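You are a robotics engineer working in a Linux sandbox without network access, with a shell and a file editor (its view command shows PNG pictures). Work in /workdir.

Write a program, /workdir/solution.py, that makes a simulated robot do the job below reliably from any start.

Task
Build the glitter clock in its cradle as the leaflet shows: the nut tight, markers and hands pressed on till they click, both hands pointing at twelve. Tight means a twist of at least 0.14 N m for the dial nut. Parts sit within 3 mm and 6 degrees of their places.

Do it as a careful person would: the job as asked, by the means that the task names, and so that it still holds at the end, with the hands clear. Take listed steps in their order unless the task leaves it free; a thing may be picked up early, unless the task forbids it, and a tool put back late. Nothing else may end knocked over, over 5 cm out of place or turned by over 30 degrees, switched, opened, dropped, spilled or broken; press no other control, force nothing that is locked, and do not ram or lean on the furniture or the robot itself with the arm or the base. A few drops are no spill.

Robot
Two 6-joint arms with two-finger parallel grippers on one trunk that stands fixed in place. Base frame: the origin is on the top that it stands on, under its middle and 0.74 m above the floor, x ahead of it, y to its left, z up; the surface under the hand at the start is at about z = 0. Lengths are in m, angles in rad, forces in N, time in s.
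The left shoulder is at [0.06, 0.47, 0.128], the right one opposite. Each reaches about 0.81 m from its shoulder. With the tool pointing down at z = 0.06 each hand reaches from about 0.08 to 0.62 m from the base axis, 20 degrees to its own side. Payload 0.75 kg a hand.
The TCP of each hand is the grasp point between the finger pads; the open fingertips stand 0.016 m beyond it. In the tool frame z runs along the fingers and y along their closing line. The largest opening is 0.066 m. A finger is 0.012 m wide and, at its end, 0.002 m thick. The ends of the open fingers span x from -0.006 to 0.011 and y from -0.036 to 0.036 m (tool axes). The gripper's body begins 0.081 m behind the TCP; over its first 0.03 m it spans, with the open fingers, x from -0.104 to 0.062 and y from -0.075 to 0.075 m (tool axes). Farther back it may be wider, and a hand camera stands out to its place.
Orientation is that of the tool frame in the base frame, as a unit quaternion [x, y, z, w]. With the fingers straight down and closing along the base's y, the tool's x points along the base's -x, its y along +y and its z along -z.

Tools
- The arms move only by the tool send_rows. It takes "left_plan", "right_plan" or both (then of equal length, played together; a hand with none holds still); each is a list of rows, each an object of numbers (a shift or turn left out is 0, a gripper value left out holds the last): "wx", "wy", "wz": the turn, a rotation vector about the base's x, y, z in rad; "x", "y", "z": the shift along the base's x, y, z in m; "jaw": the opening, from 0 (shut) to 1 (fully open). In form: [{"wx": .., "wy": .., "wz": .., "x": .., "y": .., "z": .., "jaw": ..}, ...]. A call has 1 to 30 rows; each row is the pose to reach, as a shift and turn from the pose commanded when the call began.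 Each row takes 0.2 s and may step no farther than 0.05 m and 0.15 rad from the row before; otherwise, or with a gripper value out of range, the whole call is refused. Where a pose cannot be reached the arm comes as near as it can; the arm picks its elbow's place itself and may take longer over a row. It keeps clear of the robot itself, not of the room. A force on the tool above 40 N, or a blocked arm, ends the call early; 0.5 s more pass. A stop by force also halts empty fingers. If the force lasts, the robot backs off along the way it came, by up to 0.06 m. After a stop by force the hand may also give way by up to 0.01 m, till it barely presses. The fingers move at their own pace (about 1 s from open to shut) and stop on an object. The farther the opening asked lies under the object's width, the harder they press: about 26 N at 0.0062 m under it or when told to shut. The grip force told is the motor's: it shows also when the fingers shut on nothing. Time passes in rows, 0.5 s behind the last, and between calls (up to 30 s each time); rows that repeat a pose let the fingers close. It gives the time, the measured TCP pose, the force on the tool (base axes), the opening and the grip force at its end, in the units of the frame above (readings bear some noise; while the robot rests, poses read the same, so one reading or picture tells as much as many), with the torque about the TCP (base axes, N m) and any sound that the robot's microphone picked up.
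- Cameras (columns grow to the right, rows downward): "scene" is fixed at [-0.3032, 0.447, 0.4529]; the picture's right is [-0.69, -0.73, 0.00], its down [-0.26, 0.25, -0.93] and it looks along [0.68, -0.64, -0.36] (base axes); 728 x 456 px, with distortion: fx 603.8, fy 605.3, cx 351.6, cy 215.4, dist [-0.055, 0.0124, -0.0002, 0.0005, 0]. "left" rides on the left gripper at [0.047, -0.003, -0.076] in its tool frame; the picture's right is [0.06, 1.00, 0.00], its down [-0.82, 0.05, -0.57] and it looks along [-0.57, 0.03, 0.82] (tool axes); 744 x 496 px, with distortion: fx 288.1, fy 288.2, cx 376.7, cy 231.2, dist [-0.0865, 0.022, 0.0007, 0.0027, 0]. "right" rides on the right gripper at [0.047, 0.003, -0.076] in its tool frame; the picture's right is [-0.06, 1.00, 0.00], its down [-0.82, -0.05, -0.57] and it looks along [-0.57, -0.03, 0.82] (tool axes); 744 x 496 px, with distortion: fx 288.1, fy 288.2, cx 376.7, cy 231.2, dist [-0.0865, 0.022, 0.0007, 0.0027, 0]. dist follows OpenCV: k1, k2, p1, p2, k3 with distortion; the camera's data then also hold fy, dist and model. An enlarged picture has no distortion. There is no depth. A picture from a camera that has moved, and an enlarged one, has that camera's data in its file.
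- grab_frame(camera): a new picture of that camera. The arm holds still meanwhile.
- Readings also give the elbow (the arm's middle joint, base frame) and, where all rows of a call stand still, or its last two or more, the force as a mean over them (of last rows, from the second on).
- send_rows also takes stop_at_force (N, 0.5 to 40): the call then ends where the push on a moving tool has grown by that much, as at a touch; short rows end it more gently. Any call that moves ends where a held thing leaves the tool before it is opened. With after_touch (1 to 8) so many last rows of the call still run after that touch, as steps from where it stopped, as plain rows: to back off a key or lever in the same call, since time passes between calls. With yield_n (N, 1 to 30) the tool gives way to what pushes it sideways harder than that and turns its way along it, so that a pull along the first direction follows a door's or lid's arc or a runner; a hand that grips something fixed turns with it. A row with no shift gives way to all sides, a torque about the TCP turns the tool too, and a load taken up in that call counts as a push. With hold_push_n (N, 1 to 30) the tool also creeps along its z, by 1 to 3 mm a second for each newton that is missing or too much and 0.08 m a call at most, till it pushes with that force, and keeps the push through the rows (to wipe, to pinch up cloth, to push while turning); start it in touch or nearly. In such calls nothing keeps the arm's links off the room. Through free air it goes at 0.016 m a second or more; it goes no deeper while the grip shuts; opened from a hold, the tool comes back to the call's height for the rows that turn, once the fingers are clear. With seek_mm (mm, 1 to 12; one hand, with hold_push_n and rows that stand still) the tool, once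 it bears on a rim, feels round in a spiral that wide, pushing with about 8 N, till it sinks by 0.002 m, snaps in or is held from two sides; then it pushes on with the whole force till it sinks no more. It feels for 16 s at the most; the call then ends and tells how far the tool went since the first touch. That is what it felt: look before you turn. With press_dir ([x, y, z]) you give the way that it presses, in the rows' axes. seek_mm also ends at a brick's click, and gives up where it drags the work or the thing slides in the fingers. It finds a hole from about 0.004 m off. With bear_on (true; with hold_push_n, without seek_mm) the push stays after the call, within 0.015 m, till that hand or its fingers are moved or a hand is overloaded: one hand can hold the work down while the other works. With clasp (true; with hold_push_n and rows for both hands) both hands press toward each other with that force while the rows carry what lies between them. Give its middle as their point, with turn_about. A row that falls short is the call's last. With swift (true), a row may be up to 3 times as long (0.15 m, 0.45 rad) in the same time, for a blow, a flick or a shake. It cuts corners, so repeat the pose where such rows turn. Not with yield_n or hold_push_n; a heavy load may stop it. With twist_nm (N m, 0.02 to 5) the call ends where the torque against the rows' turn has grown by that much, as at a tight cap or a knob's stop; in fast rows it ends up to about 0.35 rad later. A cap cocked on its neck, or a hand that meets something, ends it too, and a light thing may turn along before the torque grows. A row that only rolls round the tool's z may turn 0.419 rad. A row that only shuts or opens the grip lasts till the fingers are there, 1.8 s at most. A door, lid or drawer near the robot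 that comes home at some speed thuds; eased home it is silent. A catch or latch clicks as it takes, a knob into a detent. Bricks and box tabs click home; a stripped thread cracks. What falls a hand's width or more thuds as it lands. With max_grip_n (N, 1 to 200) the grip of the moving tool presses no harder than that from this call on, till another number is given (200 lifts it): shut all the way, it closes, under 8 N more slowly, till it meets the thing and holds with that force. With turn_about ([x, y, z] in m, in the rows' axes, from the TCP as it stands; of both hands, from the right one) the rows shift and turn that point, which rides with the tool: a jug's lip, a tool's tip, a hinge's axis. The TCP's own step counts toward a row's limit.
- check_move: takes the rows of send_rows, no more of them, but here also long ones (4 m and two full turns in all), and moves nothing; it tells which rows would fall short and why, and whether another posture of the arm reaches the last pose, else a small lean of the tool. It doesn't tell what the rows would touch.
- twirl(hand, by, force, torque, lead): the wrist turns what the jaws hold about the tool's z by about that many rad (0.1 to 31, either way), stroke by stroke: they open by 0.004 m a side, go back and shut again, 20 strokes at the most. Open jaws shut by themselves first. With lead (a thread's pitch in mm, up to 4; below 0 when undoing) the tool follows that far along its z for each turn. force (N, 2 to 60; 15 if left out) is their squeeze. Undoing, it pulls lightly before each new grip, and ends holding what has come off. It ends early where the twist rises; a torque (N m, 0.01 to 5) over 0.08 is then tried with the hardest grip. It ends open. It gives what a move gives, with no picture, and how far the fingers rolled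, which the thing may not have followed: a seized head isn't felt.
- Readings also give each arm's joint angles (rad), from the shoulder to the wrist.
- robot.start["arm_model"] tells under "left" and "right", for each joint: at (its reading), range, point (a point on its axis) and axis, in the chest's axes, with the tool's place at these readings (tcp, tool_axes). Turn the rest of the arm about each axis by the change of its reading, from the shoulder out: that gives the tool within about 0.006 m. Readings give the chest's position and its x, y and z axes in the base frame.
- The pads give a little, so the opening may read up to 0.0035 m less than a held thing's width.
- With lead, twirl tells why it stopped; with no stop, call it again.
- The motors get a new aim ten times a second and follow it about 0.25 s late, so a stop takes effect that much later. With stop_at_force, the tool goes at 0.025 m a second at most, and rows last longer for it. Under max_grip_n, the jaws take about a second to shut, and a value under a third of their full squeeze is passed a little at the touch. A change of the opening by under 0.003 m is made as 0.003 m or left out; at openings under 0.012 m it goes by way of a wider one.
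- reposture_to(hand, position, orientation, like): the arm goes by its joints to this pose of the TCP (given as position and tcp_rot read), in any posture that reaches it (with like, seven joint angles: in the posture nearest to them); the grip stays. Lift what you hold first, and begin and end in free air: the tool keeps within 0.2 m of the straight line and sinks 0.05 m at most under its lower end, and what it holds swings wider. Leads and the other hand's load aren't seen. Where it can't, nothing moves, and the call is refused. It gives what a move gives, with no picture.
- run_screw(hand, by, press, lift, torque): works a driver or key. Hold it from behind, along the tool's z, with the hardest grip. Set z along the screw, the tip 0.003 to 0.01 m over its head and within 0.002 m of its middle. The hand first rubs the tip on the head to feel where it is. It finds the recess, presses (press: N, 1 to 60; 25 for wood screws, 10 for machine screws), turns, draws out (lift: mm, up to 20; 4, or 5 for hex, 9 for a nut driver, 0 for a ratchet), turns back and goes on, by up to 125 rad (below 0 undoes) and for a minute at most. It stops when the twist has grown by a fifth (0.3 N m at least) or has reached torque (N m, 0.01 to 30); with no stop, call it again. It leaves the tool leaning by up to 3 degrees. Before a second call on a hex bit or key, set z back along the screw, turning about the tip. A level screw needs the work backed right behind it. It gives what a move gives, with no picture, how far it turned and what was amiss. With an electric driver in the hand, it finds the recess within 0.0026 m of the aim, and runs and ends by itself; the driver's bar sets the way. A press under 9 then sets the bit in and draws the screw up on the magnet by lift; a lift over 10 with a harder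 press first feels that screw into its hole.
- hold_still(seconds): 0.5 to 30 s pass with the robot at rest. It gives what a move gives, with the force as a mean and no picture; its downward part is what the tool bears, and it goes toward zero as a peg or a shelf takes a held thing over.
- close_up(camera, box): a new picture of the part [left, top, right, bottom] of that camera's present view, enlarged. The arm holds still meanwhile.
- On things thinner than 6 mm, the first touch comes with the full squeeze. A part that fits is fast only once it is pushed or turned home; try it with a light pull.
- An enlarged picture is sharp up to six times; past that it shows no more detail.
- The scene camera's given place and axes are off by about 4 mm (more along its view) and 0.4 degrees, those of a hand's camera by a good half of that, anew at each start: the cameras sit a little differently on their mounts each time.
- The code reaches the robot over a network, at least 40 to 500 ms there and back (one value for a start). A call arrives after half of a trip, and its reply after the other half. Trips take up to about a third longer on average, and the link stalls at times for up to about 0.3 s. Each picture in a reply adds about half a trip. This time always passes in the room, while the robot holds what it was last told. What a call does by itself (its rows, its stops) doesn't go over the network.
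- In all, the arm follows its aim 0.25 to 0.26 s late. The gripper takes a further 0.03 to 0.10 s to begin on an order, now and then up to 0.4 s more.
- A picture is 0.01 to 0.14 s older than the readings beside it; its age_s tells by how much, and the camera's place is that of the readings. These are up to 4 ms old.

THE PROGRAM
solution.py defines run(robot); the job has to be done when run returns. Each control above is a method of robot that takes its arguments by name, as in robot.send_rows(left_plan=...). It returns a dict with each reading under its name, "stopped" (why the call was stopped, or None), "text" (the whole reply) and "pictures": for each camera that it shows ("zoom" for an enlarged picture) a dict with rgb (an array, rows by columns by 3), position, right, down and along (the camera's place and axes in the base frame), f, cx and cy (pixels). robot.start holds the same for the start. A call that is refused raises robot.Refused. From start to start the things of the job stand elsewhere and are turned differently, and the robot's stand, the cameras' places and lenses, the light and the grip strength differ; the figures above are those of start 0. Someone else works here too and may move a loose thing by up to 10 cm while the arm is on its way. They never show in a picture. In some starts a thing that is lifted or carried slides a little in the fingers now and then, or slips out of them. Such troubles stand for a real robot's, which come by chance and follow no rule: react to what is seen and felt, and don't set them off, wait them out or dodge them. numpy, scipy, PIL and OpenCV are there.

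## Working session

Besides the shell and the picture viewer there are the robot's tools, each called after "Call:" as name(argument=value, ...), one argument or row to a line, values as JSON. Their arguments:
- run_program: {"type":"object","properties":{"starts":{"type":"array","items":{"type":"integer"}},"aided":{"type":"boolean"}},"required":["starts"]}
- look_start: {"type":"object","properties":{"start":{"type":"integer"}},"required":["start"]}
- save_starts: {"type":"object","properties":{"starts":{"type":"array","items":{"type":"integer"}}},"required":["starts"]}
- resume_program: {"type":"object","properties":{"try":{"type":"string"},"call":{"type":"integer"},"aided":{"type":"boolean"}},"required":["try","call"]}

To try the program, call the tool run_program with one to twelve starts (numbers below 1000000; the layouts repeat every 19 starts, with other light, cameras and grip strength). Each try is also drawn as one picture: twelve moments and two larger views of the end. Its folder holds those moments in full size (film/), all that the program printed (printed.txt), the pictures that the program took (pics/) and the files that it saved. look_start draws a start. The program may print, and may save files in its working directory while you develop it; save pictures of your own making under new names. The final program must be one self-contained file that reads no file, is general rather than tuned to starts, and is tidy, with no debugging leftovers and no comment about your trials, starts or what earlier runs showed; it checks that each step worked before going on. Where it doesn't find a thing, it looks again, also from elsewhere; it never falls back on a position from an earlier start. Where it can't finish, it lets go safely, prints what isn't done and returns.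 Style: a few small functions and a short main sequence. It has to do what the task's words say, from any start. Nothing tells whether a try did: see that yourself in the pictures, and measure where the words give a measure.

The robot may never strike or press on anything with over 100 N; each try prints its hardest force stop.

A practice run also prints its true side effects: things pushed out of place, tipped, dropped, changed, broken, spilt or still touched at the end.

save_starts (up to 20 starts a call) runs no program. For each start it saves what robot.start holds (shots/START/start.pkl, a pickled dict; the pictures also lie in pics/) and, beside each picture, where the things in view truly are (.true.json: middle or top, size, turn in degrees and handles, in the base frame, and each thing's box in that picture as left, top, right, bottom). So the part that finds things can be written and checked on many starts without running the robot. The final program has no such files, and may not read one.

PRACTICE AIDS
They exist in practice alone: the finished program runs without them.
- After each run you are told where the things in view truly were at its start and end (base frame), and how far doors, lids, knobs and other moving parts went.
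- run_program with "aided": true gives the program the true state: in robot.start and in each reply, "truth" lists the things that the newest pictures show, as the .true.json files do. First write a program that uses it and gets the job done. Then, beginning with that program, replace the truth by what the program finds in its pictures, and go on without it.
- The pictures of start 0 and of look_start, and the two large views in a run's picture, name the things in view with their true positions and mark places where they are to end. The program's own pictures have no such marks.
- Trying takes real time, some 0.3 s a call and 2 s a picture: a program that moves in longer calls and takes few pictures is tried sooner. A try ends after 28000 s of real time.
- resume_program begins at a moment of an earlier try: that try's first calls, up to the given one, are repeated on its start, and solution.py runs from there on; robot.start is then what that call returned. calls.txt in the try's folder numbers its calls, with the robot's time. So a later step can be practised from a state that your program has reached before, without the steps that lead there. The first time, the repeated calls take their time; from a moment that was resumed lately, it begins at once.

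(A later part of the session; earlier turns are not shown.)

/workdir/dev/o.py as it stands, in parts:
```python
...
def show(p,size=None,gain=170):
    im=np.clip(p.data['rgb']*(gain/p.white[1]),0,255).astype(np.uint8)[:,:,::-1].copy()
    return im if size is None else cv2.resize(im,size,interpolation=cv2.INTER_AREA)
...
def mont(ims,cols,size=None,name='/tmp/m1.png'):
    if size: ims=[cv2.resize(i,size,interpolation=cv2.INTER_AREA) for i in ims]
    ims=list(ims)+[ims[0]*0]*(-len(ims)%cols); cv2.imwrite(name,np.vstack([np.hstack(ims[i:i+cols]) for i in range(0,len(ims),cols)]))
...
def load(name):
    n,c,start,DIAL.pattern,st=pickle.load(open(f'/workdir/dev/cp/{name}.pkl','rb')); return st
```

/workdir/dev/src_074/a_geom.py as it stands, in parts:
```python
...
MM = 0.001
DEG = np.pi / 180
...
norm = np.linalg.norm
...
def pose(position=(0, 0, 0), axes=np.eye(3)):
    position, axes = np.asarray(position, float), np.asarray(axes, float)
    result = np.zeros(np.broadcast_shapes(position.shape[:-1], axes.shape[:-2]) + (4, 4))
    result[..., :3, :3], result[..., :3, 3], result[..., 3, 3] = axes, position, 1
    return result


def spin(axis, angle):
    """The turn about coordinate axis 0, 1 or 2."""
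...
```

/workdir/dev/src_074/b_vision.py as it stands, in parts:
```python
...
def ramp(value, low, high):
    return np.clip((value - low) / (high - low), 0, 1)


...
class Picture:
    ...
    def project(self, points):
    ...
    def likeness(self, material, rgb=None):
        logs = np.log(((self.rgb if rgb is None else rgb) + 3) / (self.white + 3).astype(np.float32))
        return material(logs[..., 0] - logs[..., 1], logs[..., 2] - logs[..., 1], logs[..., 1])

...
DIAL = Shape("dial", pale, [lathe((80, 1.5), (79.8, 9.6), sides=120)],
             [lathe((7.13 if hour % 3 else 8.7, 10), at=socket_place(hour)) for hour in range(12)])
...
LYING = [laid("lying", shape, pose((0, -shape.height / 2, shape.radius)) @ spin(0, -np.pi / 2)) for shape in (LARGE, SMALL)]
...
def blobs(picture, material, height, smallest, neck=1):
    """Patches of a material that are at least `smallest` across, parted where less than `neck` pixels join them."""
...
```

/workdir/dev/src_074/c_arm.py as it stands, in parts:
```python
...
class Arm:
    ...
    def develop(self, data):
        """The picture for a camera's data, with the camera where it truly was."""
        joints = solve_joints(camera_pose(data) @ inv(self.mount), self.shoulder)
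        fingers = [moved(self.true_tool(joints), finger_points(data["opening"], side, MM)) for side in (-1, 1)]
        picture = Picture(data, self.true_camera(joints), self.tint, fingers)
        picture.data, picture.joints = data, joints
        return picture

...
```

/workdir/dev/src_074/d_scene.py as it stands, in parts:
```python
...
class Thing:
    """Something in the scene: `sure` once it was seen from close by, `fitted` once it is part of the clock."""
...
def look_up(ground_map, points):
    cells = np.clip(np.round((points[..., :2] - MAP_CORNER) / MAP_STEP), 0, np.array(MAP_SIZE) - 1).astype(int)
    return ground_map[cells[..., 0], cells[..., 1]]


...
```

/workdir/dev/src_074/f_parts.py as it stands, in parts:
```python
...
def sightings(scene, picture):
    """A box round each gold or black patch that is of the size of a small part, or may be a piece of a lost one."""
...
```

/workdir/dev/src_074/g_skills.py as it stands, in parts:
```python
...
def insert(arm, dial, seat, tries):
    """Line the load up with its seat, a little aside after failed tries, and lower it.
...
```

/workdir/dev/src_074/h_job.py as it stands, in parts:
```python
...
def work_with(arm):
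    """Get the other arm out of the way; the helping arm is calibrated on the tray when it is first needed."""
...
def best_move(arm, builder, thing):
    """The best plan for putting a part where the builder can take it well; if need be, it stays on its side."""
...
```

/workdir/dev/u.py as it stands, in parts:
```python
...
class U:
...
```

View /tmp/m1.png

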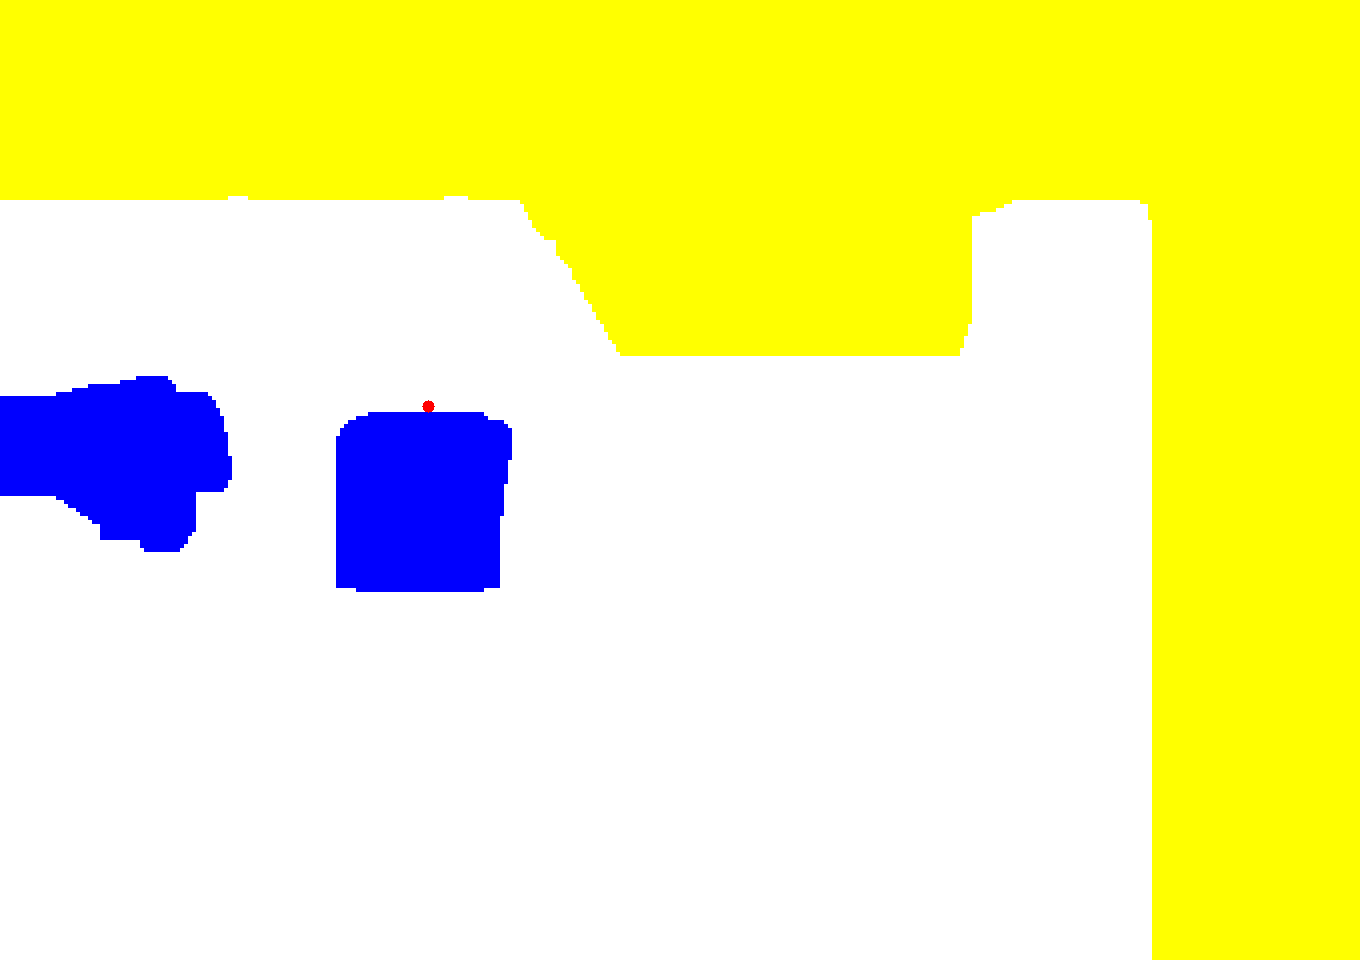

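```bash
cd /workdir/dev; cat /tmp/meas074.txt; sed -n 200,378p src/b_vision.py | grep -n -A32 "def blobs"; cat src/g_skills.py | sed -n 1,220p
```

```text
074_start84 dial 0.75 yaw -158.9 | hour hand: +3.4 deg, xyz [ 0.2  0.4 -0. ] m 0.20 | minute hand: +0.0 deg, xyz [ 0.1 -0.1 -0.5] m 0.59 n=[1170, 1172]
074_start85 dial 0.78 yaw 62.2 | hour hand: +0.3 deg, xyz [-0.2 -0.2  0.1] m 0.17 | minute hand: +1.3 deg, xyz [-0.2 -0.2 -0.5] m 0.62 n=[1045, 1047]
074_start86 dial 0.66 yaw -78.4 | hour hand: -0.2 deg, xyz [ 0.  -0.3  0.1] m 0.22 | minute hand: +0.8 deg, xyz [ 0.  -0.3 -0.4] m 0.58 n=[1075, 1077]
074_start87 dial 0.66 yaw -91.7 | hour hand: -0.8 deg, xyz [ 0.2 -0.4  0.3] m 0.20 | minute hand: -0.3 deg, xyz [ 0.1 -0.3 -0.5] m 0.54 n=[1047, 1049]
160:def blobs(picture, material, height, smallest, neck=1):
161-    """Patches of a material that are at least `smallest` across, parted where less than `neck` pixels join them."""
162-    mask = ((picture.likeness(material) > 0.5) & picture.clear).astype(np.uint8)
163-    cv2.drawContours(mask, cv2.findContours(mask, cv2.RETR_EXTERNAL, cv2.CHAIN_APPROX_NONE)[0], -1, 1, cv2.FILLED)
164-    mask = cv2.morphologyEx(mask, cv2.MORPH_OPEN, cv2.getStructuringElement(cv2.MORPH_ELLIPSE, (neck, neck)))
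165-    outlines = cv2.findContours(mask, cv2.RETR_EXTERNAL, cv2.CHAIN_APPROX_NONE)[0]
166-    found = [Blob(picture, outline[:, 0], height) for outline in outlines if len(outline) > 16]
167-    return [blob for blob in found if blob.area > smallest ** 2 and blob.slant < 62 * DEG]
168-
169-
170-def table_tint(pictures):
171-    """The commonest colour in the upper part of these raw pictures, with green as 1."""
172-    rgb = np.vstack([cv2.blur(data["rgb"].astype(np.float32), (3, 3))[:170:4, ::4].reshape(-1, 3)
173-                     for data in pictures]) + 3
174-    rgb = rgb[rgb[:, 1] > np.percentile(rgb[:, 1], 30)]
175-    chroma = np.log(rgb[:, ::2] / rgb[:, 1:2])
176-    counts, reds, blues = np.histogram2d(*chroma.T, bins=[np.arange(-0.3, 0.5, 0.02), np.arange(-0.7, 0.2, 0.02)])
177-    i, j = np.unravel_index(cv2.GaussianBlur(counts, (0, 0), 1).argmax(), counts.shape)
178-    red, blue = np.median(chroma[norm(chroma - (reds[i] + 0.01, blues[j] + 0.01), axis=1) < 0.06], 0)
179-    return np.exp([red, 0, blue])
from f_parts import *  # DEV


# ---------------------------------------------------------------- taking and putting down

# How each part is held, in mm: where the fingertips go, its width there, and the opening to come with.
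EDGE = "edge of the movement"
GRIPS = {MOVEMENT: ((0, 0, 10), 56, 66), SHAFT: ((0, 0, 24), 8, 66), EDGE: ((0, 16, 8), 56, 66),
         DIAL: ((76.15, 0, 5), 8.5, 17.5), NUT: ((0, 2.8, 2), 21.8, 33),
         LARGE: ((0, 0, 7.5), 15.8, 27), SMALL: ((0, 0, 7.5), 12.6, 24),
         **dict.fromkeys(HANDS, ((0, 0, 2), 15.8, 27)), HUB: ((0, 0, 4.8), 15.8, 27)}


def hover(shape):
    """How far over its grip the fingers are well clear of a part."""
    return max(np.vstack(shape.bulk)[:, 2].max() - GRIPS[shape.kind][0][2] * MM, 0.008) + 0.02


def grasps(shape, pitches, handle=None):
    """Tool poses for gripping a part or a handle on it, in the frame of its kind, and what each one costs."""
    handle, pitches = handle or shape.kind, np.array(pitches) * DEG
    if shape in LYING:
        leans, sunk = np.array([-40, -27, -14, 0, 10, 20, 27, 34, 40, 46]) * DEG, turns(2) @ pose((0, 0, -2 * MM))
        by_its_sides = spin(0, -leans)[:, None] @ sunk @ downward(np.pi / 2)
        by_its_ends = spin(1, pitches[::2])[:, None] @ sunk @ downward(0)
        tools = inv(shape.laying) @ pose((0, 0, shape.radius)) @ np.vstack([by_its_sides, by_its_ends])
        costs = np.r_[np.minimum(((leans - 35 * DEG) / (20 * DEG)) ** 2, 3), 7 + pitches[::2] ** 2]
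        return tools.reshape(-1, 4, 4), np.repeat(costs, 2)
    if handle is EDGE:
        edgeways = pose(np.array(GRIPS[EDGE][0]) * MM) @ downward(-np.pi / 2, np.pi / 2 + pitches)[:, None] @ turns(2)
        return (turns(4)[:, None, None] @ edgeways).reshape(-1, 4, 4), np.tile(np.repeat((pitches / (25 * DEG)) ** 2, 2), 4)
    two_sided = handle is MOVEMENT or shape in TOPPLED and handle is not HUB
    yaws = np.arange(0, 360, 90 if handle is DIAL else 180 if two_sided else 15) * DEG
    yaws = yaws[np.abs(np.sin(yaws)) < 0.6] if handle in HANDS else yaws
    pitched = downward(-np.pi / 2, pitches) @ pose(np.outer(pitches, (-7 * MM, 0, 0)))
    tools = spin(2, yaws)[:, None, None] @ pose(np.array(GRIPS[handle][0]) * MM) @ turns(1 + (handle is DIAL))[:, None] @ pitched
    costs = (pitches / (15 * DEG)) ** 2 + (handle in HANDS) * 120 * np.sin(yaws)[:, None, None] ** 4 + 12 * (handle is HUB)
    if shape in OVERTURNED and handle in HANDS:
        costs = np.minimum(((tools[..., 1, 2] + 0.65) / 0.1) ** 2, 3)
    return inv(shape.laying) @ tools.reshape(-1, 4, 4), np.broadcast_to(costs, tools.shape[:3]).ravel()


Plan = collections.namedtuple("Plan", "cost grasp goal")


def plan(arm, thing, goals, goal_costs=0.0, pitches=(0,), handle=None, base=None):
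    """The best grasp of a thing together with the best of its goal poses for that grasp, or None.

    If the goals are on a base, the hand's camera should not face away from that.
    """
    def awkwardness(tools):
        return sum(arm.awkwardness(raised(tools, height), GRIPS[thing.shape.kind][2] * MM, [thing])
                   for height in (0, 6 * MM, hover(thing.shape)))

    tools, costs = grasps(thing.shape, pitches, handle)
    costs, best = costs + awkwardness(thing.pose @ thing.shape.laying @ tools), Plan(np.inf, None, None)
    for index in costs.argsort()[:14]:
        if costs[index] < best.cost and len(goals):
            totals = costs[index] + goal_costs + awkwardness(goals @ tools[index])
            if base:
                behind = moved(inv(goals @ tools[index]), base.place[None])[:, 0, 0]
                totals += (np.maximum(behind, 0) / 0.04) ** 2 + 0.2 * CHANCE.random(len(goals))
            if totals.min() < best.cost:
                best = Plan(totals.min(), tools[index], goals[totals.argmin()])
    log("  plan", thing.shape.name, arm.side, np.round(best.cost, 1), np.round(costs.min(), 1))  # DEV
    return best if np.isfinite(best.cost) else None


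def look_at_load(arm):
    """Measure how the load sits in the fingers: a clock hand may have rolled in them, the movement slid down."""
    load, guesses = arm.load, [arm.load.pose]
    if load.shape in HANDS:
        rolled = load.pose @ spin(2, np.arange(-63, 64, 7) * DEG)
        guesses.extend(rolled[abs((inv(arm.tool) @ rolled)[:, 1, 1]) < 0.55])
    if load.shape is MOVEMENT:
        guesses.extend(raised(load.pose, height * MM) for height in range(-16, 17, 4))
    picture = arm.picture(load.middle, load.shape.size.max() / 2 + 0.008, of_load=True)
    slack = (3, 1, 3, 6, 6, 6) if load.shape is DIAL else (2, 0.4, 1.2, 1.5, 4, 3)
    fits = [Fit([picture], load.shape, guess, slack, (4, 2.5, 1.5, 1, 0.7), pivot=inv(arm.hold)) for guess in guesses]
    fit = max(fits, key=lambda fit: (fit.support / 30 if load.shape in HANDS else fit.match) + 0.2 * (fit is fits[0]))
    log("   hold", np.round(to_vector(inv(arm.tool) @ fit.pose @ inv(arm.hold)) * 1e3, 1), round(fit.match, 2), round(fit.support), arm.width)  # DEV
    load.pose, arm.hold = fit.pose, inv(arm.tool) @ fit.pose
    return fit


def grab(arm, thing, grasp):
    """Go over a thing, look once more where it is, and grip it."""
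    shape = thing.shape
    _, width, opening = GRIPS[SHAFT if shape is MOVEMENT and grasp[2, 3] > shape.height else shape.kind]
    grasp, thing.sure = shape.laying @ grasp, False
    arm.travel(raised(thing.pose @ grasp, hover(shape)), opening * MM)
    picture = arm.picture(thing.middle, shape.size.max() / 2 + 0.012)
    fit = Fit([picture], shape, thing.pose, (3, 3, 0.7, 1, 1, 5), (4, 2.5, 1.5, 1))
    log("   hover", np.round(difference(fit.pose, thing.pose) * 1e3, 1), round(fit.match, 2))  # DEV
    if fit.match < (0.15 if thing.askew else 0.3):
        raise Trouble(f"the {shape.name} is no longer where it was")
    thing.pose = fit.pose
    tool = thing.pose @ grasp
    for _ in range(4):
        arm.glide(raised(tool, 0.013))
        arm.settle(raised(tool, 0.013), MM)
        arm.glide(tool, step=0.005)
        log("   down", np.round(difference(arm.tool, tool) * 1e3, 1))  # DEV
        if (arm.tool - tool)[2, 3] < 5 * MM:
            arm.settle(tool, 1.4 * MM, 2)
        if norm((arm.tool - tool)[:3, 3]) < 3.8 * MM:
            break
    arm.grip(0)
    log("   gripped", arm.width, np.round(difference(arm.tool, tool) * 1e3, 1))  # DEV
    if abs(arm.width / MM - (HUB.height / MM if shape in EDGEWISE else width)) > 4:
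        arm.grip(opening * MM)
        raise Trouble(f"the fingers did not get hold of the {shape.name}")
    centring = pose((0, (inv(grasp) - inv(arm.tool) @ thing.pose)[1, 3], 0))
    arm.hold, arm.held_width = centring @ inv(arm.tool) @ thing.pose @ shape.laying, arm.width
    arm.load, thing.shape, thing.askew = thing, shape.kind, False


def take(arm, thing, grasp):
    grab(arm, thing, grasp)
    arm.glide(raised(arm.tool, 0.045 if thing.shape is DIAL else 0.03), step=0.006)
    look_at_load(arm)


def let_go(arm):
    thing, arm.load = arm.load, None
    arm.grip(GRIPS[thing.shape][2] * MM)
    arm.glide(raised(arm.tool, hover(thing.shape)), step=0.006)


def carry(arm, goal, height):
    arm.travel(raised(goal, height) @ inv(arm.hold), step=0.025)


def set_down(arm, grasp, goal):
    """Put the load down, with the hand turned as planned even if the load has shifted in it."""
    thing, tool = arm.load, goal @ grasp
    arm.travel(raised(tool, 0.025), step=0.025)
    look_at_load(arm)
    tool[:3, 3] += (goal - tool @ arm.hold)[:3, 3]
    arm.settle(raised(tool, 0.006), 2 * MM, 3)
    if arm.lower(tool) > 7 * MM:
        raise Trouble(f"something is in the way of the {thing.shape.name}")
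    let_go(arm)
    middle, thing.askew = thing.middle * (1, 1, 0), thing.shape is MOVEMENT and goal[2, 2] < 0.3
    thing.pose = goal if thing.shape is DIAL else pose(middle) @ spin(2, heading(goal)) @ pose(-thing.shape.middle * (1, 1, 0))


def releases(shape):
    """How to let go of a part gripped in this attitude so that it ends upright: tilts (degrees), height (mm), cost."""
    if shape in OVERTURNED:
        return [(62, 0, 54, 0), (55, 0, 62, 0.5), (68, 0, 45, 1)]
    if shape in EDGEWISE:
        return [(0, 50, 12, 0), (0, -50, 12, 0)]
    if shape is MOVEMENT:
        return [(0, 0, 0, 0)] + [(x * tilt, y * tilt, 2, cost) for tilt, cost in ((50, 8), (62, 9), (90, 18), (128, 26))
                                 for x, y in ((1, 0), (-1, 0), (0, 1), (0, -1))]
    return [(0, 0, 0, 0)] + [(-8, 0, 0, 0.6), (-15, 0, 0, 2.2)] * (shape in LYING)


def free_places(arm, builder, thing, shape):
    """Poses on the bare table, handy for the builder, in which the arm might put a thing down, and their costs."""
    clearance = 0.035 + max(shape.size[:2]) / 2
    spots = GROUND[::4, ::4].reshape(-1, 3)
    spots = spots[(spots[:, 0] > 0.07) & (norm(spots - builder.shoulder, axis=1) < 0.58)]
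    spots = spots[arm.scene.gap(spots[:, None] + (0, 0, clearance), [thing]) > clearance - MM / 10]
    reach, own_reach = (norm((spots - each.shoulder)[:, :2], axis=1) for each in (builder, arm))
    upright = pose(spots + (0, 0, 0.01)) @ downward(builder.bearing(spots.T))
    costs = (np.min([builder.awkwardness(upright @ turn, 0.035, [thing]) for turn in turns(4)], 0, initial=np.inf)
             + ((reach - 0.42) / 0.12) ** 2 + 30 * np.maximum(own_reach - 0.55, 0) + 4 * norm(spots - thing.place, axis=1)
             + CHANCE.random(len(spots)))
    best = [index for index in costs.argsort()[:24:2] if np.isfinite(costs[index])]
    about_x, about_y, heights, extra = np.tile(releases(shape.kind if shape in TOPPLED else thing.shape), (18, 1)).T
    attitudes = turns(18).repeat(len(extra) // 18, 0) @ spin(0, about_x * DEG) @ spin(1, about_y * DEG) @ shape.laying
    points = moved(attitudes, np.vstack(shape.kind.solids))
    attitudes[:, :3, 3] -= np.c_[(points.max(1) + points.min(1))[:, :2] / 2, points[..., 2].min(1) - heights * MM]
    goals, costs = (pose(spots[best])[:, None] @ attitudes).reshape(-1, 4, 4), (costs[best, None] + extra).ravel()
    if shape in TOPPLED and best:
        tools, grasp_costs = grasps(shape, [-40, 0, 40] if shape in OVERTURNED else [0])
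        handiest = tools[grasp_costs.argsort()[:2]]
        costs += 6 + np.min([builder.awkwardness(goals @ tool, 0.027, [thing], ample=0.015) for tool in handiest], 0, initial=8)
    return goals, costs


# ---------------------------------------------------------------- joining parts

def sight(arm, base, point, radius):
    """Settle from one picture, past the load, just where a part of the clock is."""
    fit = Fit([arm.picture(point, radius)], base.shape, base.pose, (4, 4, 1, 0.3, 0.3, 3), (6, 2.5, 1), 300)
    log("   sight", np.round(difference(fit.pose, base.pose) * 1e3, 1), round(fit.match, 2), round(fit.support))  # DEV
    if fit.match < 0.1:
        base.sure = False
        raise Trouble(f"the {base.shape.name} is no longer where it was")
    arm.scene.move(base, fit.pose)


def aim(arm, base, seat, heights):
    """Hold the load right over its seat on the base, by looking at both from ever lower heights."""
    for height in heights:
        arm.settle(raised(base.pose @ seat, height) @ inv(arm.hold), MM, 3)
        look_at_load(arm)
        sight(arm, base, (base.pose @ seat)[:3, 3], 0.1 if base.shape is CRADLE else 0.05)


def tip_in(arm, goal):
    """Put the movement into its pocket corner first, sliding it against the walls as it comes level; tells if it is in."""
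    aside, heights, tilts = np.array([(2, 14, 5), (2, 11, 5), (2, 8.5, 5), (2, 6.2, 5), (2, 6.2, 5), (0, 6.2, 5), (-1.5, 6.2, 5),
                                      (-1.5, 5, 4), (-1.7, 3.5, 2.7), (-2, 2, 1.3), (-2, 0.5, 0), (-2, -1, 0)]).T
    tools = goal @ from_vector(np.c_[aside * MM, aside * MM, heights * MM, tilts * DEG, -tilts * DEG, 0 * tilts]) @ inv(arm.hold)
    arm.settle(tools[0])
    arm.feel(tools[1:])
    log("   tipped", np.round(difference(arm.tool @ arm.hold, goal) * 1e3, 1), arm.force)  # DEV
    return (arm.tool @ arm.hold - goal)[2, 3] < 3 * MM


THREAD = 37.5  # How far the nut turns freely before it meets the dial, in rad.


def twist(arm):
    """The torque with which the wrist turns clockwise, from its reading and from how far it trails its aim."""
    return (arm.reply[arm.side + "_torque"][2] + 11.5 * (arm.aimed - arm.joints)[5] - 0.02) / 2
```

```bash
cd /workdir/dev; ls /workdir/runs/074_start89/pics | grep png | sort -n | awk -F_ '$1>745 && $1<830' | tr '\n' ' '; cat > t89.py <<'E'
import sys; sys.path.insert(0,'/workdir/dev')
from u import *
import e_survey
u=U('074_start89'); sc=u.scene
L=load('070_start51_s00')['L']; L.scene=sc; L.errors=0*L.errors; L.calibrated=False; L.rounds=0; L.width=.066; L.load=None
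D=u.dir+'/pics/'
def raw(k):
    f=glob.glob(D+f'{k}_*.json'); f=[x for x in f if 'true' not in x][0]
    j=json.load(open(f)); j['rgb']=cv2.imread(f[:-5]+'.png')[:,:,::-1]; j['opening']=.066; return j
Q=sorted(int(os.path.basename(f).split('_')[0]) for f in glob.glob(D+'*.png')); Q=[q for q in Q if 754<=q<790]
print(Q)
L.picture=lambda *a,**k:L.develop(raw(Q.pop(0))); L.travel=lambda *a,**k:None; L.view=lambda *a,**k:pose() if Q else None
L.partner=L
import h_job; h_job.park=lambda a:None
work_with(L)
del L.picture,L.travel,L.view
pickle.dump((sc,L.errors,L.tint,L.mount,DIAL.pattern),open('/tmp/sc89.pkl','wb'))
ims=[]
for k in (984,986,988,1096,1098,1100,1248,1250,1252):
    p=L.develop(raw(k))
    for b in blobs(p,black,8*MM,7*MM,5):
        pl=np.array([*b.middle,0])
        if norm(pl-(.392,.264,0))<.25: print(k,np.round(b.middle*1e3),round(b.width*1e3),round(b.length*1e3),b.whole,look_up(sc.cloth,pl))
    print(k,[np.round(t.place*1e3) for t in sightings(sc,p)])
    c=p.project(np.array([.392,.264,.006])).astype(int); im=show(p); m=((p.likeness(black)>.5)*255).astype(np.uint8)
    x,y=np.clip(c,60,(744-60,496-60)); ims+= [im[y-60:y+60,x-60:x+60],cv2.cvtColor(m[y-60:y+60,x-60:x+60],cv2.COLOR_GRAY2BGR)]
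mont(ims,6,(280,280))
E
python3 t89.py
```

```text
747_right.png 748_zoom.png 750_right.png 751_zoom.png 754_left.png 756_left.png 758_left.png 760_zoom.png 763_zoom.png 765_zoom.png 767_zoom.png 769_zoom.png 771_zoom.png 773_zoom.png 775_zoom.png 778_zoom.png 780_zoom.png 782_zoom.png 784_zoom.png 786_zoom.png 788_zoom.png 790_left.png 791_zoom.png 793_left.png 794_zoom.png 796_left.png 797_zoom.png 799_zoom.png 809_zoom.png 812_zoom.png 821_right.png 822_zoom.png 825_right.png 826_zoom.png 828_right.png 829_zoom.png [754, 756, 758, 760, 763, 765, 767, 769, 771, 773, 775, 778, 780, 782, 784, 786, 788]
  view [ -4.5  -6.3  -0.7  -4.9 -18.9 -36. ] 0.99
   adjust [0.]
  view [  0.9   4.    0.7 -20.7 -10.6   8.7] 0.77
   adjust [2.1 1.2]
  view [ 2.9  6.   3.4 36.8  8.9 30.8] 0.82
   adjust [2.9 2.8 1. ]
  view [ 2.6  0.7  0.  13.9 17.5 -5.7] 0.9
   adjust [0.3 0.6 0.9]
  view [-0.8 -1.2 -0.   4.9  3.9 -4.4] 0.89
   adjust [1.3 0.9 0.9 0.9]
  view [-1.7 -1.  -0.8  0.2  4.5 -2.5] 0.79
   adjust [2.2 1.3 0.9 0.8 1. ]
  view [-2.2 -1.9  0.3 23.4 15.3 -8.2] 0.96
   adjust [2.4 2.  1.3 0.7 0.9 2.2]
  view [ 0.1 -0.   0.5  2.6  6.  -0. ] 0.95
   adjust [2.6 2.  1.1 0.7 1.1 1.8 0.7]
  view [ 0.3  1.  -0.2 -9.5  3.  -2.5] 0.84
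   adjust [1.3 1.2 1.1 1.3 1.4 0.7 1.9]
  view [-3.7  3.1  3.3 11.7 11.4 -0.3] 0.93
   adjust [1.1 1.  1.5 1.6 1.3 1.1 1.3 3.7]
  view [ 0.3 -1.5  0.9 -2.7  7.   0.1] 0.8
   adjust [1.5 1.4 1.1 1.2 1.7 0.7 2.3 1.1]
  view [ 0.6  2.5 -1.3 -9.2  4.3 -0.9] 0.8
   adjust [2.4 2.  1.1 0.7 2.1 1.4 2.1 1.4 2.8]
  view [ 0.2  1.2  0.4 -1.4  0.4 -0.8] 0.82
   adjust [1.9 1.5 1.3 0.9 2.  0.8 2.3 0.9 1.4]
  view [0.1 0.6 0.3 0.1 0.5 1. ] 0.81
   adjust [2.  1.5 1.4 0.8 2.3 0.8 2.4 0.9 1.  0.7]
  offset [6.9577 4.0035]
984 [312.  33.] 16 37 True 0.12795348
984 [280. 241.] 200 254 False 0.0
984 [array([ 279., -331.,    0.]), array([ 360., -258.,    0.]), array([ 286., -257.,    0.]), array([ 208., -251.,    0.]), array([ 290., -180.,    0.]), array([312.,  33.,   0.])]
986 [314.  31.] 17 37 True 0.13196899
986 [399. 160.] 6 31 False 0.031969
986 [395. 265.] 14 21 True 0.015
986 [268. 244.] 202 239 False 0.0
986 [array([ 349., -257.,    0.]), array([ 274., -254.,    0.]), array([ 278., -177.,    0.]), array([404.,  70.,   0.]), array([ 298., -389.,    0.]), array([314.,  31.,   0.]), array([395., 265.,   0.])]
988 [317.  29.] 20 37 True 0.13196899
988 [346. 200.] 94 219 False 0.0
988 [array([317.,  29.,   0.])]
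1096 [311.  34.] 16 36 True 0.12795348
1096 [280. 241.] 198 251 False 0.0
1096 [array([ 282., -326.,    0.]), array([ 362., -254.,    0.]), array([ 288., -254.,    0.]), array([ 211., -247.,    0.]), array([ 291., -177.,    0.]), array([311.,  34.,   0.])]
1098 [313.  32.] 16 37 True 0.13196899
1098 [277. 243.] 200 255 False 0.0
1098 [array([ 271., -325.,    0.]), array([ 353., -252.,    0.]), array([ 278., -250.,    0.]), array([ 202., -244.,    0.]), array([ 282., -173.,    0.]), array([405.,  71.,   0.]), array([ 297., -386.,    0.]), array([313.,  32.,   0.])]
1100 [226. 212.] 8 20 False 0.0
1100 [308. 200.] 156 275 False 0.0
1100 [array([407.,  69.,   0.])]
1248 [311.  33.] 16 38 True 0.12795348
1248 [281. 241.] 201 252 False 0.0
1248 [array([ 286., -332.,    0.]), array([ 367., -258.,    0.]), array([ 292., -257.,    0.]), array([ 215., -252.,    0.]), array([ 296., -180.,    0.]), array([311.,  33.,   0.])]
1250 [313.  31.] 16 39 True 0.13196899
1250 [276. 247.] 224 247 False 0.0
1250 [array([ 276., -328.,    0.]), array([ 355., -254.,    0.]), array([ 281., -253.,    0.]), array([ 203., -247.,    0.]), array([ 284., -175.,    0.]), array([ 296., -386.,    0.]), array([313.,  31.,   0.])]
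1252 [518. 190.] 6 17 False 0.14098449
1252 [305.  33.] 15 18 False 0.12893799
1252 [330. 194.] 115 245 False 0.0
1252 [array([407.,  69.,   0.])]
```

View /tmp/m1.png

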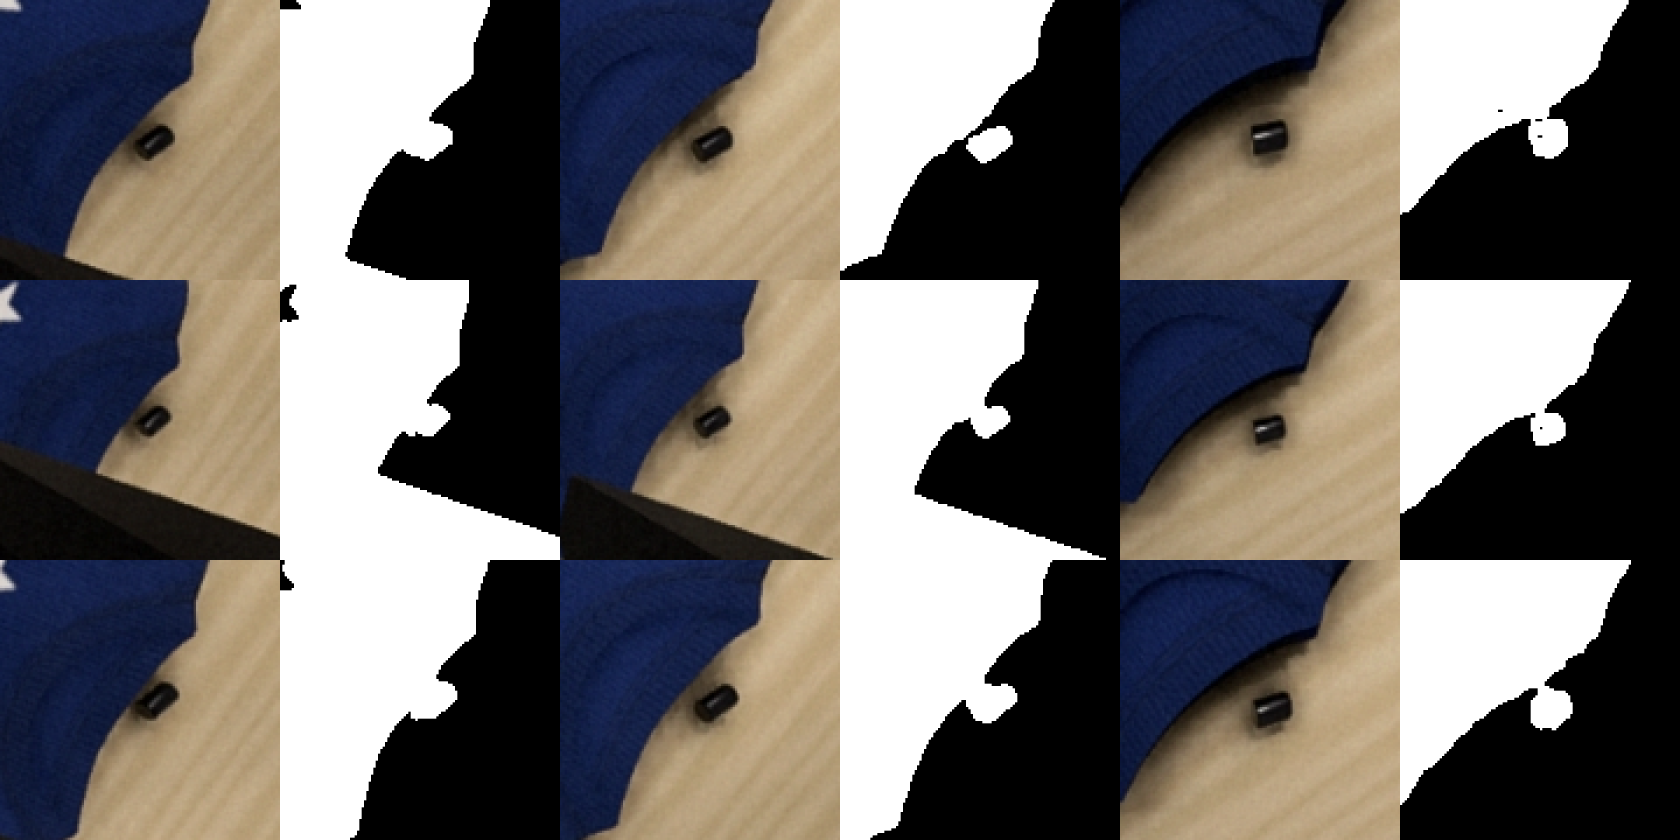

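```bash
cd /workdir/dev; sed -n 338,362p src/b_vision.py; cat /tmp/meas074.txt; cat x3.py
```

```text
        pattern[np.hypot(x - middle[0], y - middle[1]) < radius] = np.nan
    pattern[np.hypot(x, y) > 79] = np.nan
    return pattern


# ---------------------------------------------------------------- finding things in a wide picture

class Blob:
    """A patch of one material, measured on a level plane."""

    def __init__(self, picture, outline, height):
        self.edge = picture.on_level(outline, height)[:, :2].astype(np.float32)
        middle, sides, angle = cv2.minAreaRect(self.edge)
        self.middle, self.width, self.length = np.array(middle), min(sides), max(sides)
        self.direction = (angle + 90 * (sides[1] > sides[0])) * DEG
        self.area = cv2.contourArea(self.edge)
        self.slant = np.arctan2(norm(self.middle - picture.camera[:2, 3]), picture.camera[2, 3] - height)
        self.colours = picture.sample((outline + outline.mean(0))[None] / 2)
        self.whole = picture.shows(outline[:, None] + np.array([(3, 0), (-3, 0), (0, 3), (0, -3)])).all()


def blobs(picture, material, height, smallest, neck=1):
    """Patches of a material that are at least `smallest` across, parted where less than `neck` pixels join them."""
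    mask = ((picture.likeness(material) > 0.5) & picture.clear).astype(np.uint8)
    cv2.drawContours(mask, cv2.findContours(mask, cv2.RETR_EXTERNAL, cv2.CHAIN_APPROX_NONE)[0], -1, 1, cv2.FILLED)
074_start84 dial 0.75 yaw -158.9 | hour hand: +3.4 deg, xyz [ 0.2  0.4 -0. ] m 0.20 | minute hand: +0.0 deg, xyz [ 0.1 -0.1 -0.5] m 0.59 n=[1170, 1172]
074_start85 dial 0.78 yaw 62.2 | hour hand: +0.3 deg, xyz [-0.2 -0.2  0.1] m 0.17 | minute hand: +1.3 deg, xyz [-0.2 -0.2 -0.5] m 0.62 n=[1045, 1047]
074_start86 dial 0.66 yaw -78.4 | hour hand: -0.2 deg, xyz [ 0.  -0.3  0.1] m 0.22 | minute hand: +0.8 deg, xyz [ 0.  -0.3 -0.4] m 0.58 n=[1075, 1077]
074_start87 dial 0.66 yaw -91.7 | hour hand: -0.8 deg, xyz [ 0.2 -0.4  0.3] m 0.20 | minute hand: -0.3 deg, xyz [ 0.1 -0.3 -0.5] m 0.54 n=[1047, 1049]
074_start88 dial 0.74 yaw -128.5 | hour hand: +0.8 deg, xyz [-0.1  0.4 -0.5] m 0.19 | minute hand: +0.3 deg, xyz [-0.   0.3 -0.5] m 0.57 n=[1013, 1015]
074_start89 dial 0.01 yaw -114.7 | hour hand: -29.9 deg, xyz [-0.8  0.5  0.4] m 0.05 | minute hand: -150.9 deg, xyz [ 0.2  0.2 -0.3] m 0.04 n=[1256, 1259]
074_start90 dial 0.76 yaw 169.4 | hour hand: +1.8 deg, xyz [-0.2  0.5 -0. ] m 0.23 | minute hand: +0.0 deg, xyz [-0.2  0.2 -0.4] m 0.61 n=[1031, 1033]
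074_start91 dial 0.74 yaw -17.4 | hour hand: +1.3 deg, xyz [0.  0.2 0.4] m 0.19 | minute hand: +0.5 deg, xyz [ 0.2  0.  -0.4] m 0.58 n=[1261, 1263]
074_start92 dial 0.69 yaw -51.9 | hour hand: -1.4 deg, xyz [-0.3  0.1  0.1] m 0.27 | minute hand: +0.2 deg, xyz [-0.4 -0.1 -0.4] m 0.57 n=[1227, 1229]
074_start93 dial 0.79 yaw 77.9 | hour hand: +0.3 deg, xyz [ 0.1 -0.2  0.2] m 0.17 | minute hand: +0.4 deg, xyz [ 0.2 -0.2 -0.5] m 0.59 n=[1133, 1135]
074_start94 dial 0.73 yaw -75.7 | hour hand: -0.3 deg, xyz [-0.2  0.3  0.1] m 0.25 | minute hand: +0.0 deg, xyz [-0.2  0.3 -0.4] m 0.57 n=[1165, 1167]
074_start95 dial 0.78 yaw -178.0 | hour hand: -0.3 deg, xyz [0.2 0.1 0.6] m 0.19 | minute hand: -0.5 deg, xyz [ 0.1  0.1 -0.1] m 0.51 n=[1154, 1156]
"""dev: induced mishaps"""
from x2 import *
import c_arm
START=int(os.getcwd().split('start')[-1]) if 'start' in os.getcwd() else 0
DROPS=[]  # [kind, travel number, fraction]
_travel=Arm.travel
def travel(self,tool,opening=None,step=0.035,margin=0.015):
    for d in DROPS:
        if self.load and self.load.shape is d[0]:
            d[1]-=1
            if d[1]==0:
                corners=self.route(tool,self.width,margin); P=np.vstack([self.in_steps(a,b,0.015) for a,b in zip(corners,corners[1:]) if norm(a-b)>0])
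                n=max(int(len(P)*d[2]),1); load=self.load; self.load=None
                self.play(P[:n],0); self.play(P[n-1:n+2],0,self.width+0.012); self.play(self.joints[None],3,0); self.load=load
                log('INDUCED DROP',d[0].name,self.tool[:3,3]*1e3); self.note(self.reply)
    return _travel(self,tool,opening,step,margin)
Arm.travel=travel
def spoil(R,kind,mode):
    work_with(R); t=find(R,kind)
    if norm(t.place-R.shoulder)>.5: bring_nearer(R,t); work_with(R); t=find(R,kind)
    if mode=='over':
        t.shape=OVERTURNED[HANDS.index(kind)]; bring_nearer(R,t)
    else:
        goals,costs=free_places(R,R,t,kind); goals=(pose((0,0,.016))@goals[:,None]@spin(0,np.array([80,88])*DEG)[:,None][0]@spin(2,np.array([-25,25])*DEG)); 
        m=plan(R,t,goals.reshape(-1,4,4),np.repeat(costs,2),(-50,-40,40,50))
        if m: take(R,t,m.grasp); set_down(R,m.grasp,m.goal)
    log('SPOILED',kind.name,mode)
```

```bash
cd /workdir/dev; cat > t89b.py <<'E'
import sys; sys.path.insert(0,'/workdir/dev')
from o import *
st=load('070_start51_s00'); L,R=st['L'],st['R']
sc,L.errors,L.tint,L.mount,DIAL.pattern=pickle.load(open('/tmp/sc89.pkl','rb')); L.scene=R.scene=sc; L.load=None; L.width=.066
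D='/workdir/runs/074_start89/pics/'
def raw(k):
    f=glob.glob(D+f'{k}_*.json'); f=[x for x in f if 'true' not in x][0]
    j=json.load(open(f)); j['rgb']=cv2.imread(f[:-5]+'.png')[:,:,::-1]; j['opening']=.066; return j
def soot(red,blue,light): return ramp(light,-1.2,-1.6)*ramp(blue,-0.5,-0.25)*ramp(blue,0.8,0.6)
if __name__=='__main__':
  ims=[]
  for k in (984,986,988,1096,1098,1248,1250,1252):
    p=L.develop(raw(k))
    for b in blobs(p,soot,8*MM,7*MM,5):
        pl=np.array([*b.middle,0])
        if look_up(sc.cloth,pl)<.04: print(k,np.round(b.middle*1e3),round(b.width*1e3),round(b.length*1e3),b.whole,look_up(sc.cloth,pl))
    c=p.project(np.array([.395,.265,.006])).astype(int); im=show(p); m=((p.likeness(soot)>.5)*255).astype(np.uint8)
    x,y=np.clip(c,60,(744-60,496-60)); g=lambda f:cv2.cvtColor(np.clip(p.likeness(f),0,255).astype(np.uint8)[y-60:y+60,x-60:x+60],cv2.COLOR_GRAY2BGR)
    ims+= [im[y-60:y+60,x-60:x+60],cv2.cvtColor(m[y-60:y+60,x-60:x+60],cv2.COLOR_GRAY2BGR),g(lambda r,b,l:(b+.5)*100),g(lambda r,b,l:(l+3)*80)]
    print(p.likeness(lambda r,b,l:np.dstack([r,b,l]))[c[1]-1:c[1]+2,c[0]-1:c[0]+2].mean((0,1)))
  mont(ims,8,(220,220))
  for yaw in range(0,180,20):
    t=Thing(LYING[1],pose((.394,.265,0))@spin(2,yaw*DEG)); t.sure=True; sc.things.append(t)
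    m=best_move(L,R,t); print(yaw,m and m.cost); sc.things.remove(t)
E
python3 t89b.py 2>&1 | grep -v plan
```

```text
984 [395. 266.] 13 19 True 0.015
984 [281. 244.] 13 14 True 0.0
[ 0.0701  0.148  -2.461 ]
986 [396. 266.] 12 18 True 0.015
986 [274. 245.] 15 18 True 0.0
[-0.058   0.2227 -1.4487]
988 [371. 169.] 6 22 True 0.0
988 [400. 264.] 6 14 True 0.02
988 [376. 248.] 11 80 True 0.0
[-0.0628  0.2033 -1.2283]
1096 [395. 267.] 14 16 True 0.015
1096 [282. 243.] 10 12 True 0.0
[ 0.0114  0.1462 -2.1592]
1098 [395. 267.] 12 16 True 0.015
1098 [275. 246.] 14 16 True 0.0
[-0.0523  0.1717 -1.742 ]
1248 [394. 267.] 17 20 True 0.015
1248 [284. 244.] 12 15 True 0.0
[ 0.0196  0.0815 -2.5765]
1250 [396. 266.] 12 19 True 0.015
1250 [277. 248.] 15 17 True 0.0
[-0.0843  0.1736 -1.7567]
1252 [398. 265.] 10 14 True 0.02
1252 [377. 260.] 8 56 True 0.0
[-0.0699  0.1641 -1.7572]
0 22.690552027772263
20 None
40 None
60 None
80 None
100 None
120 None
140 None
160 None
```

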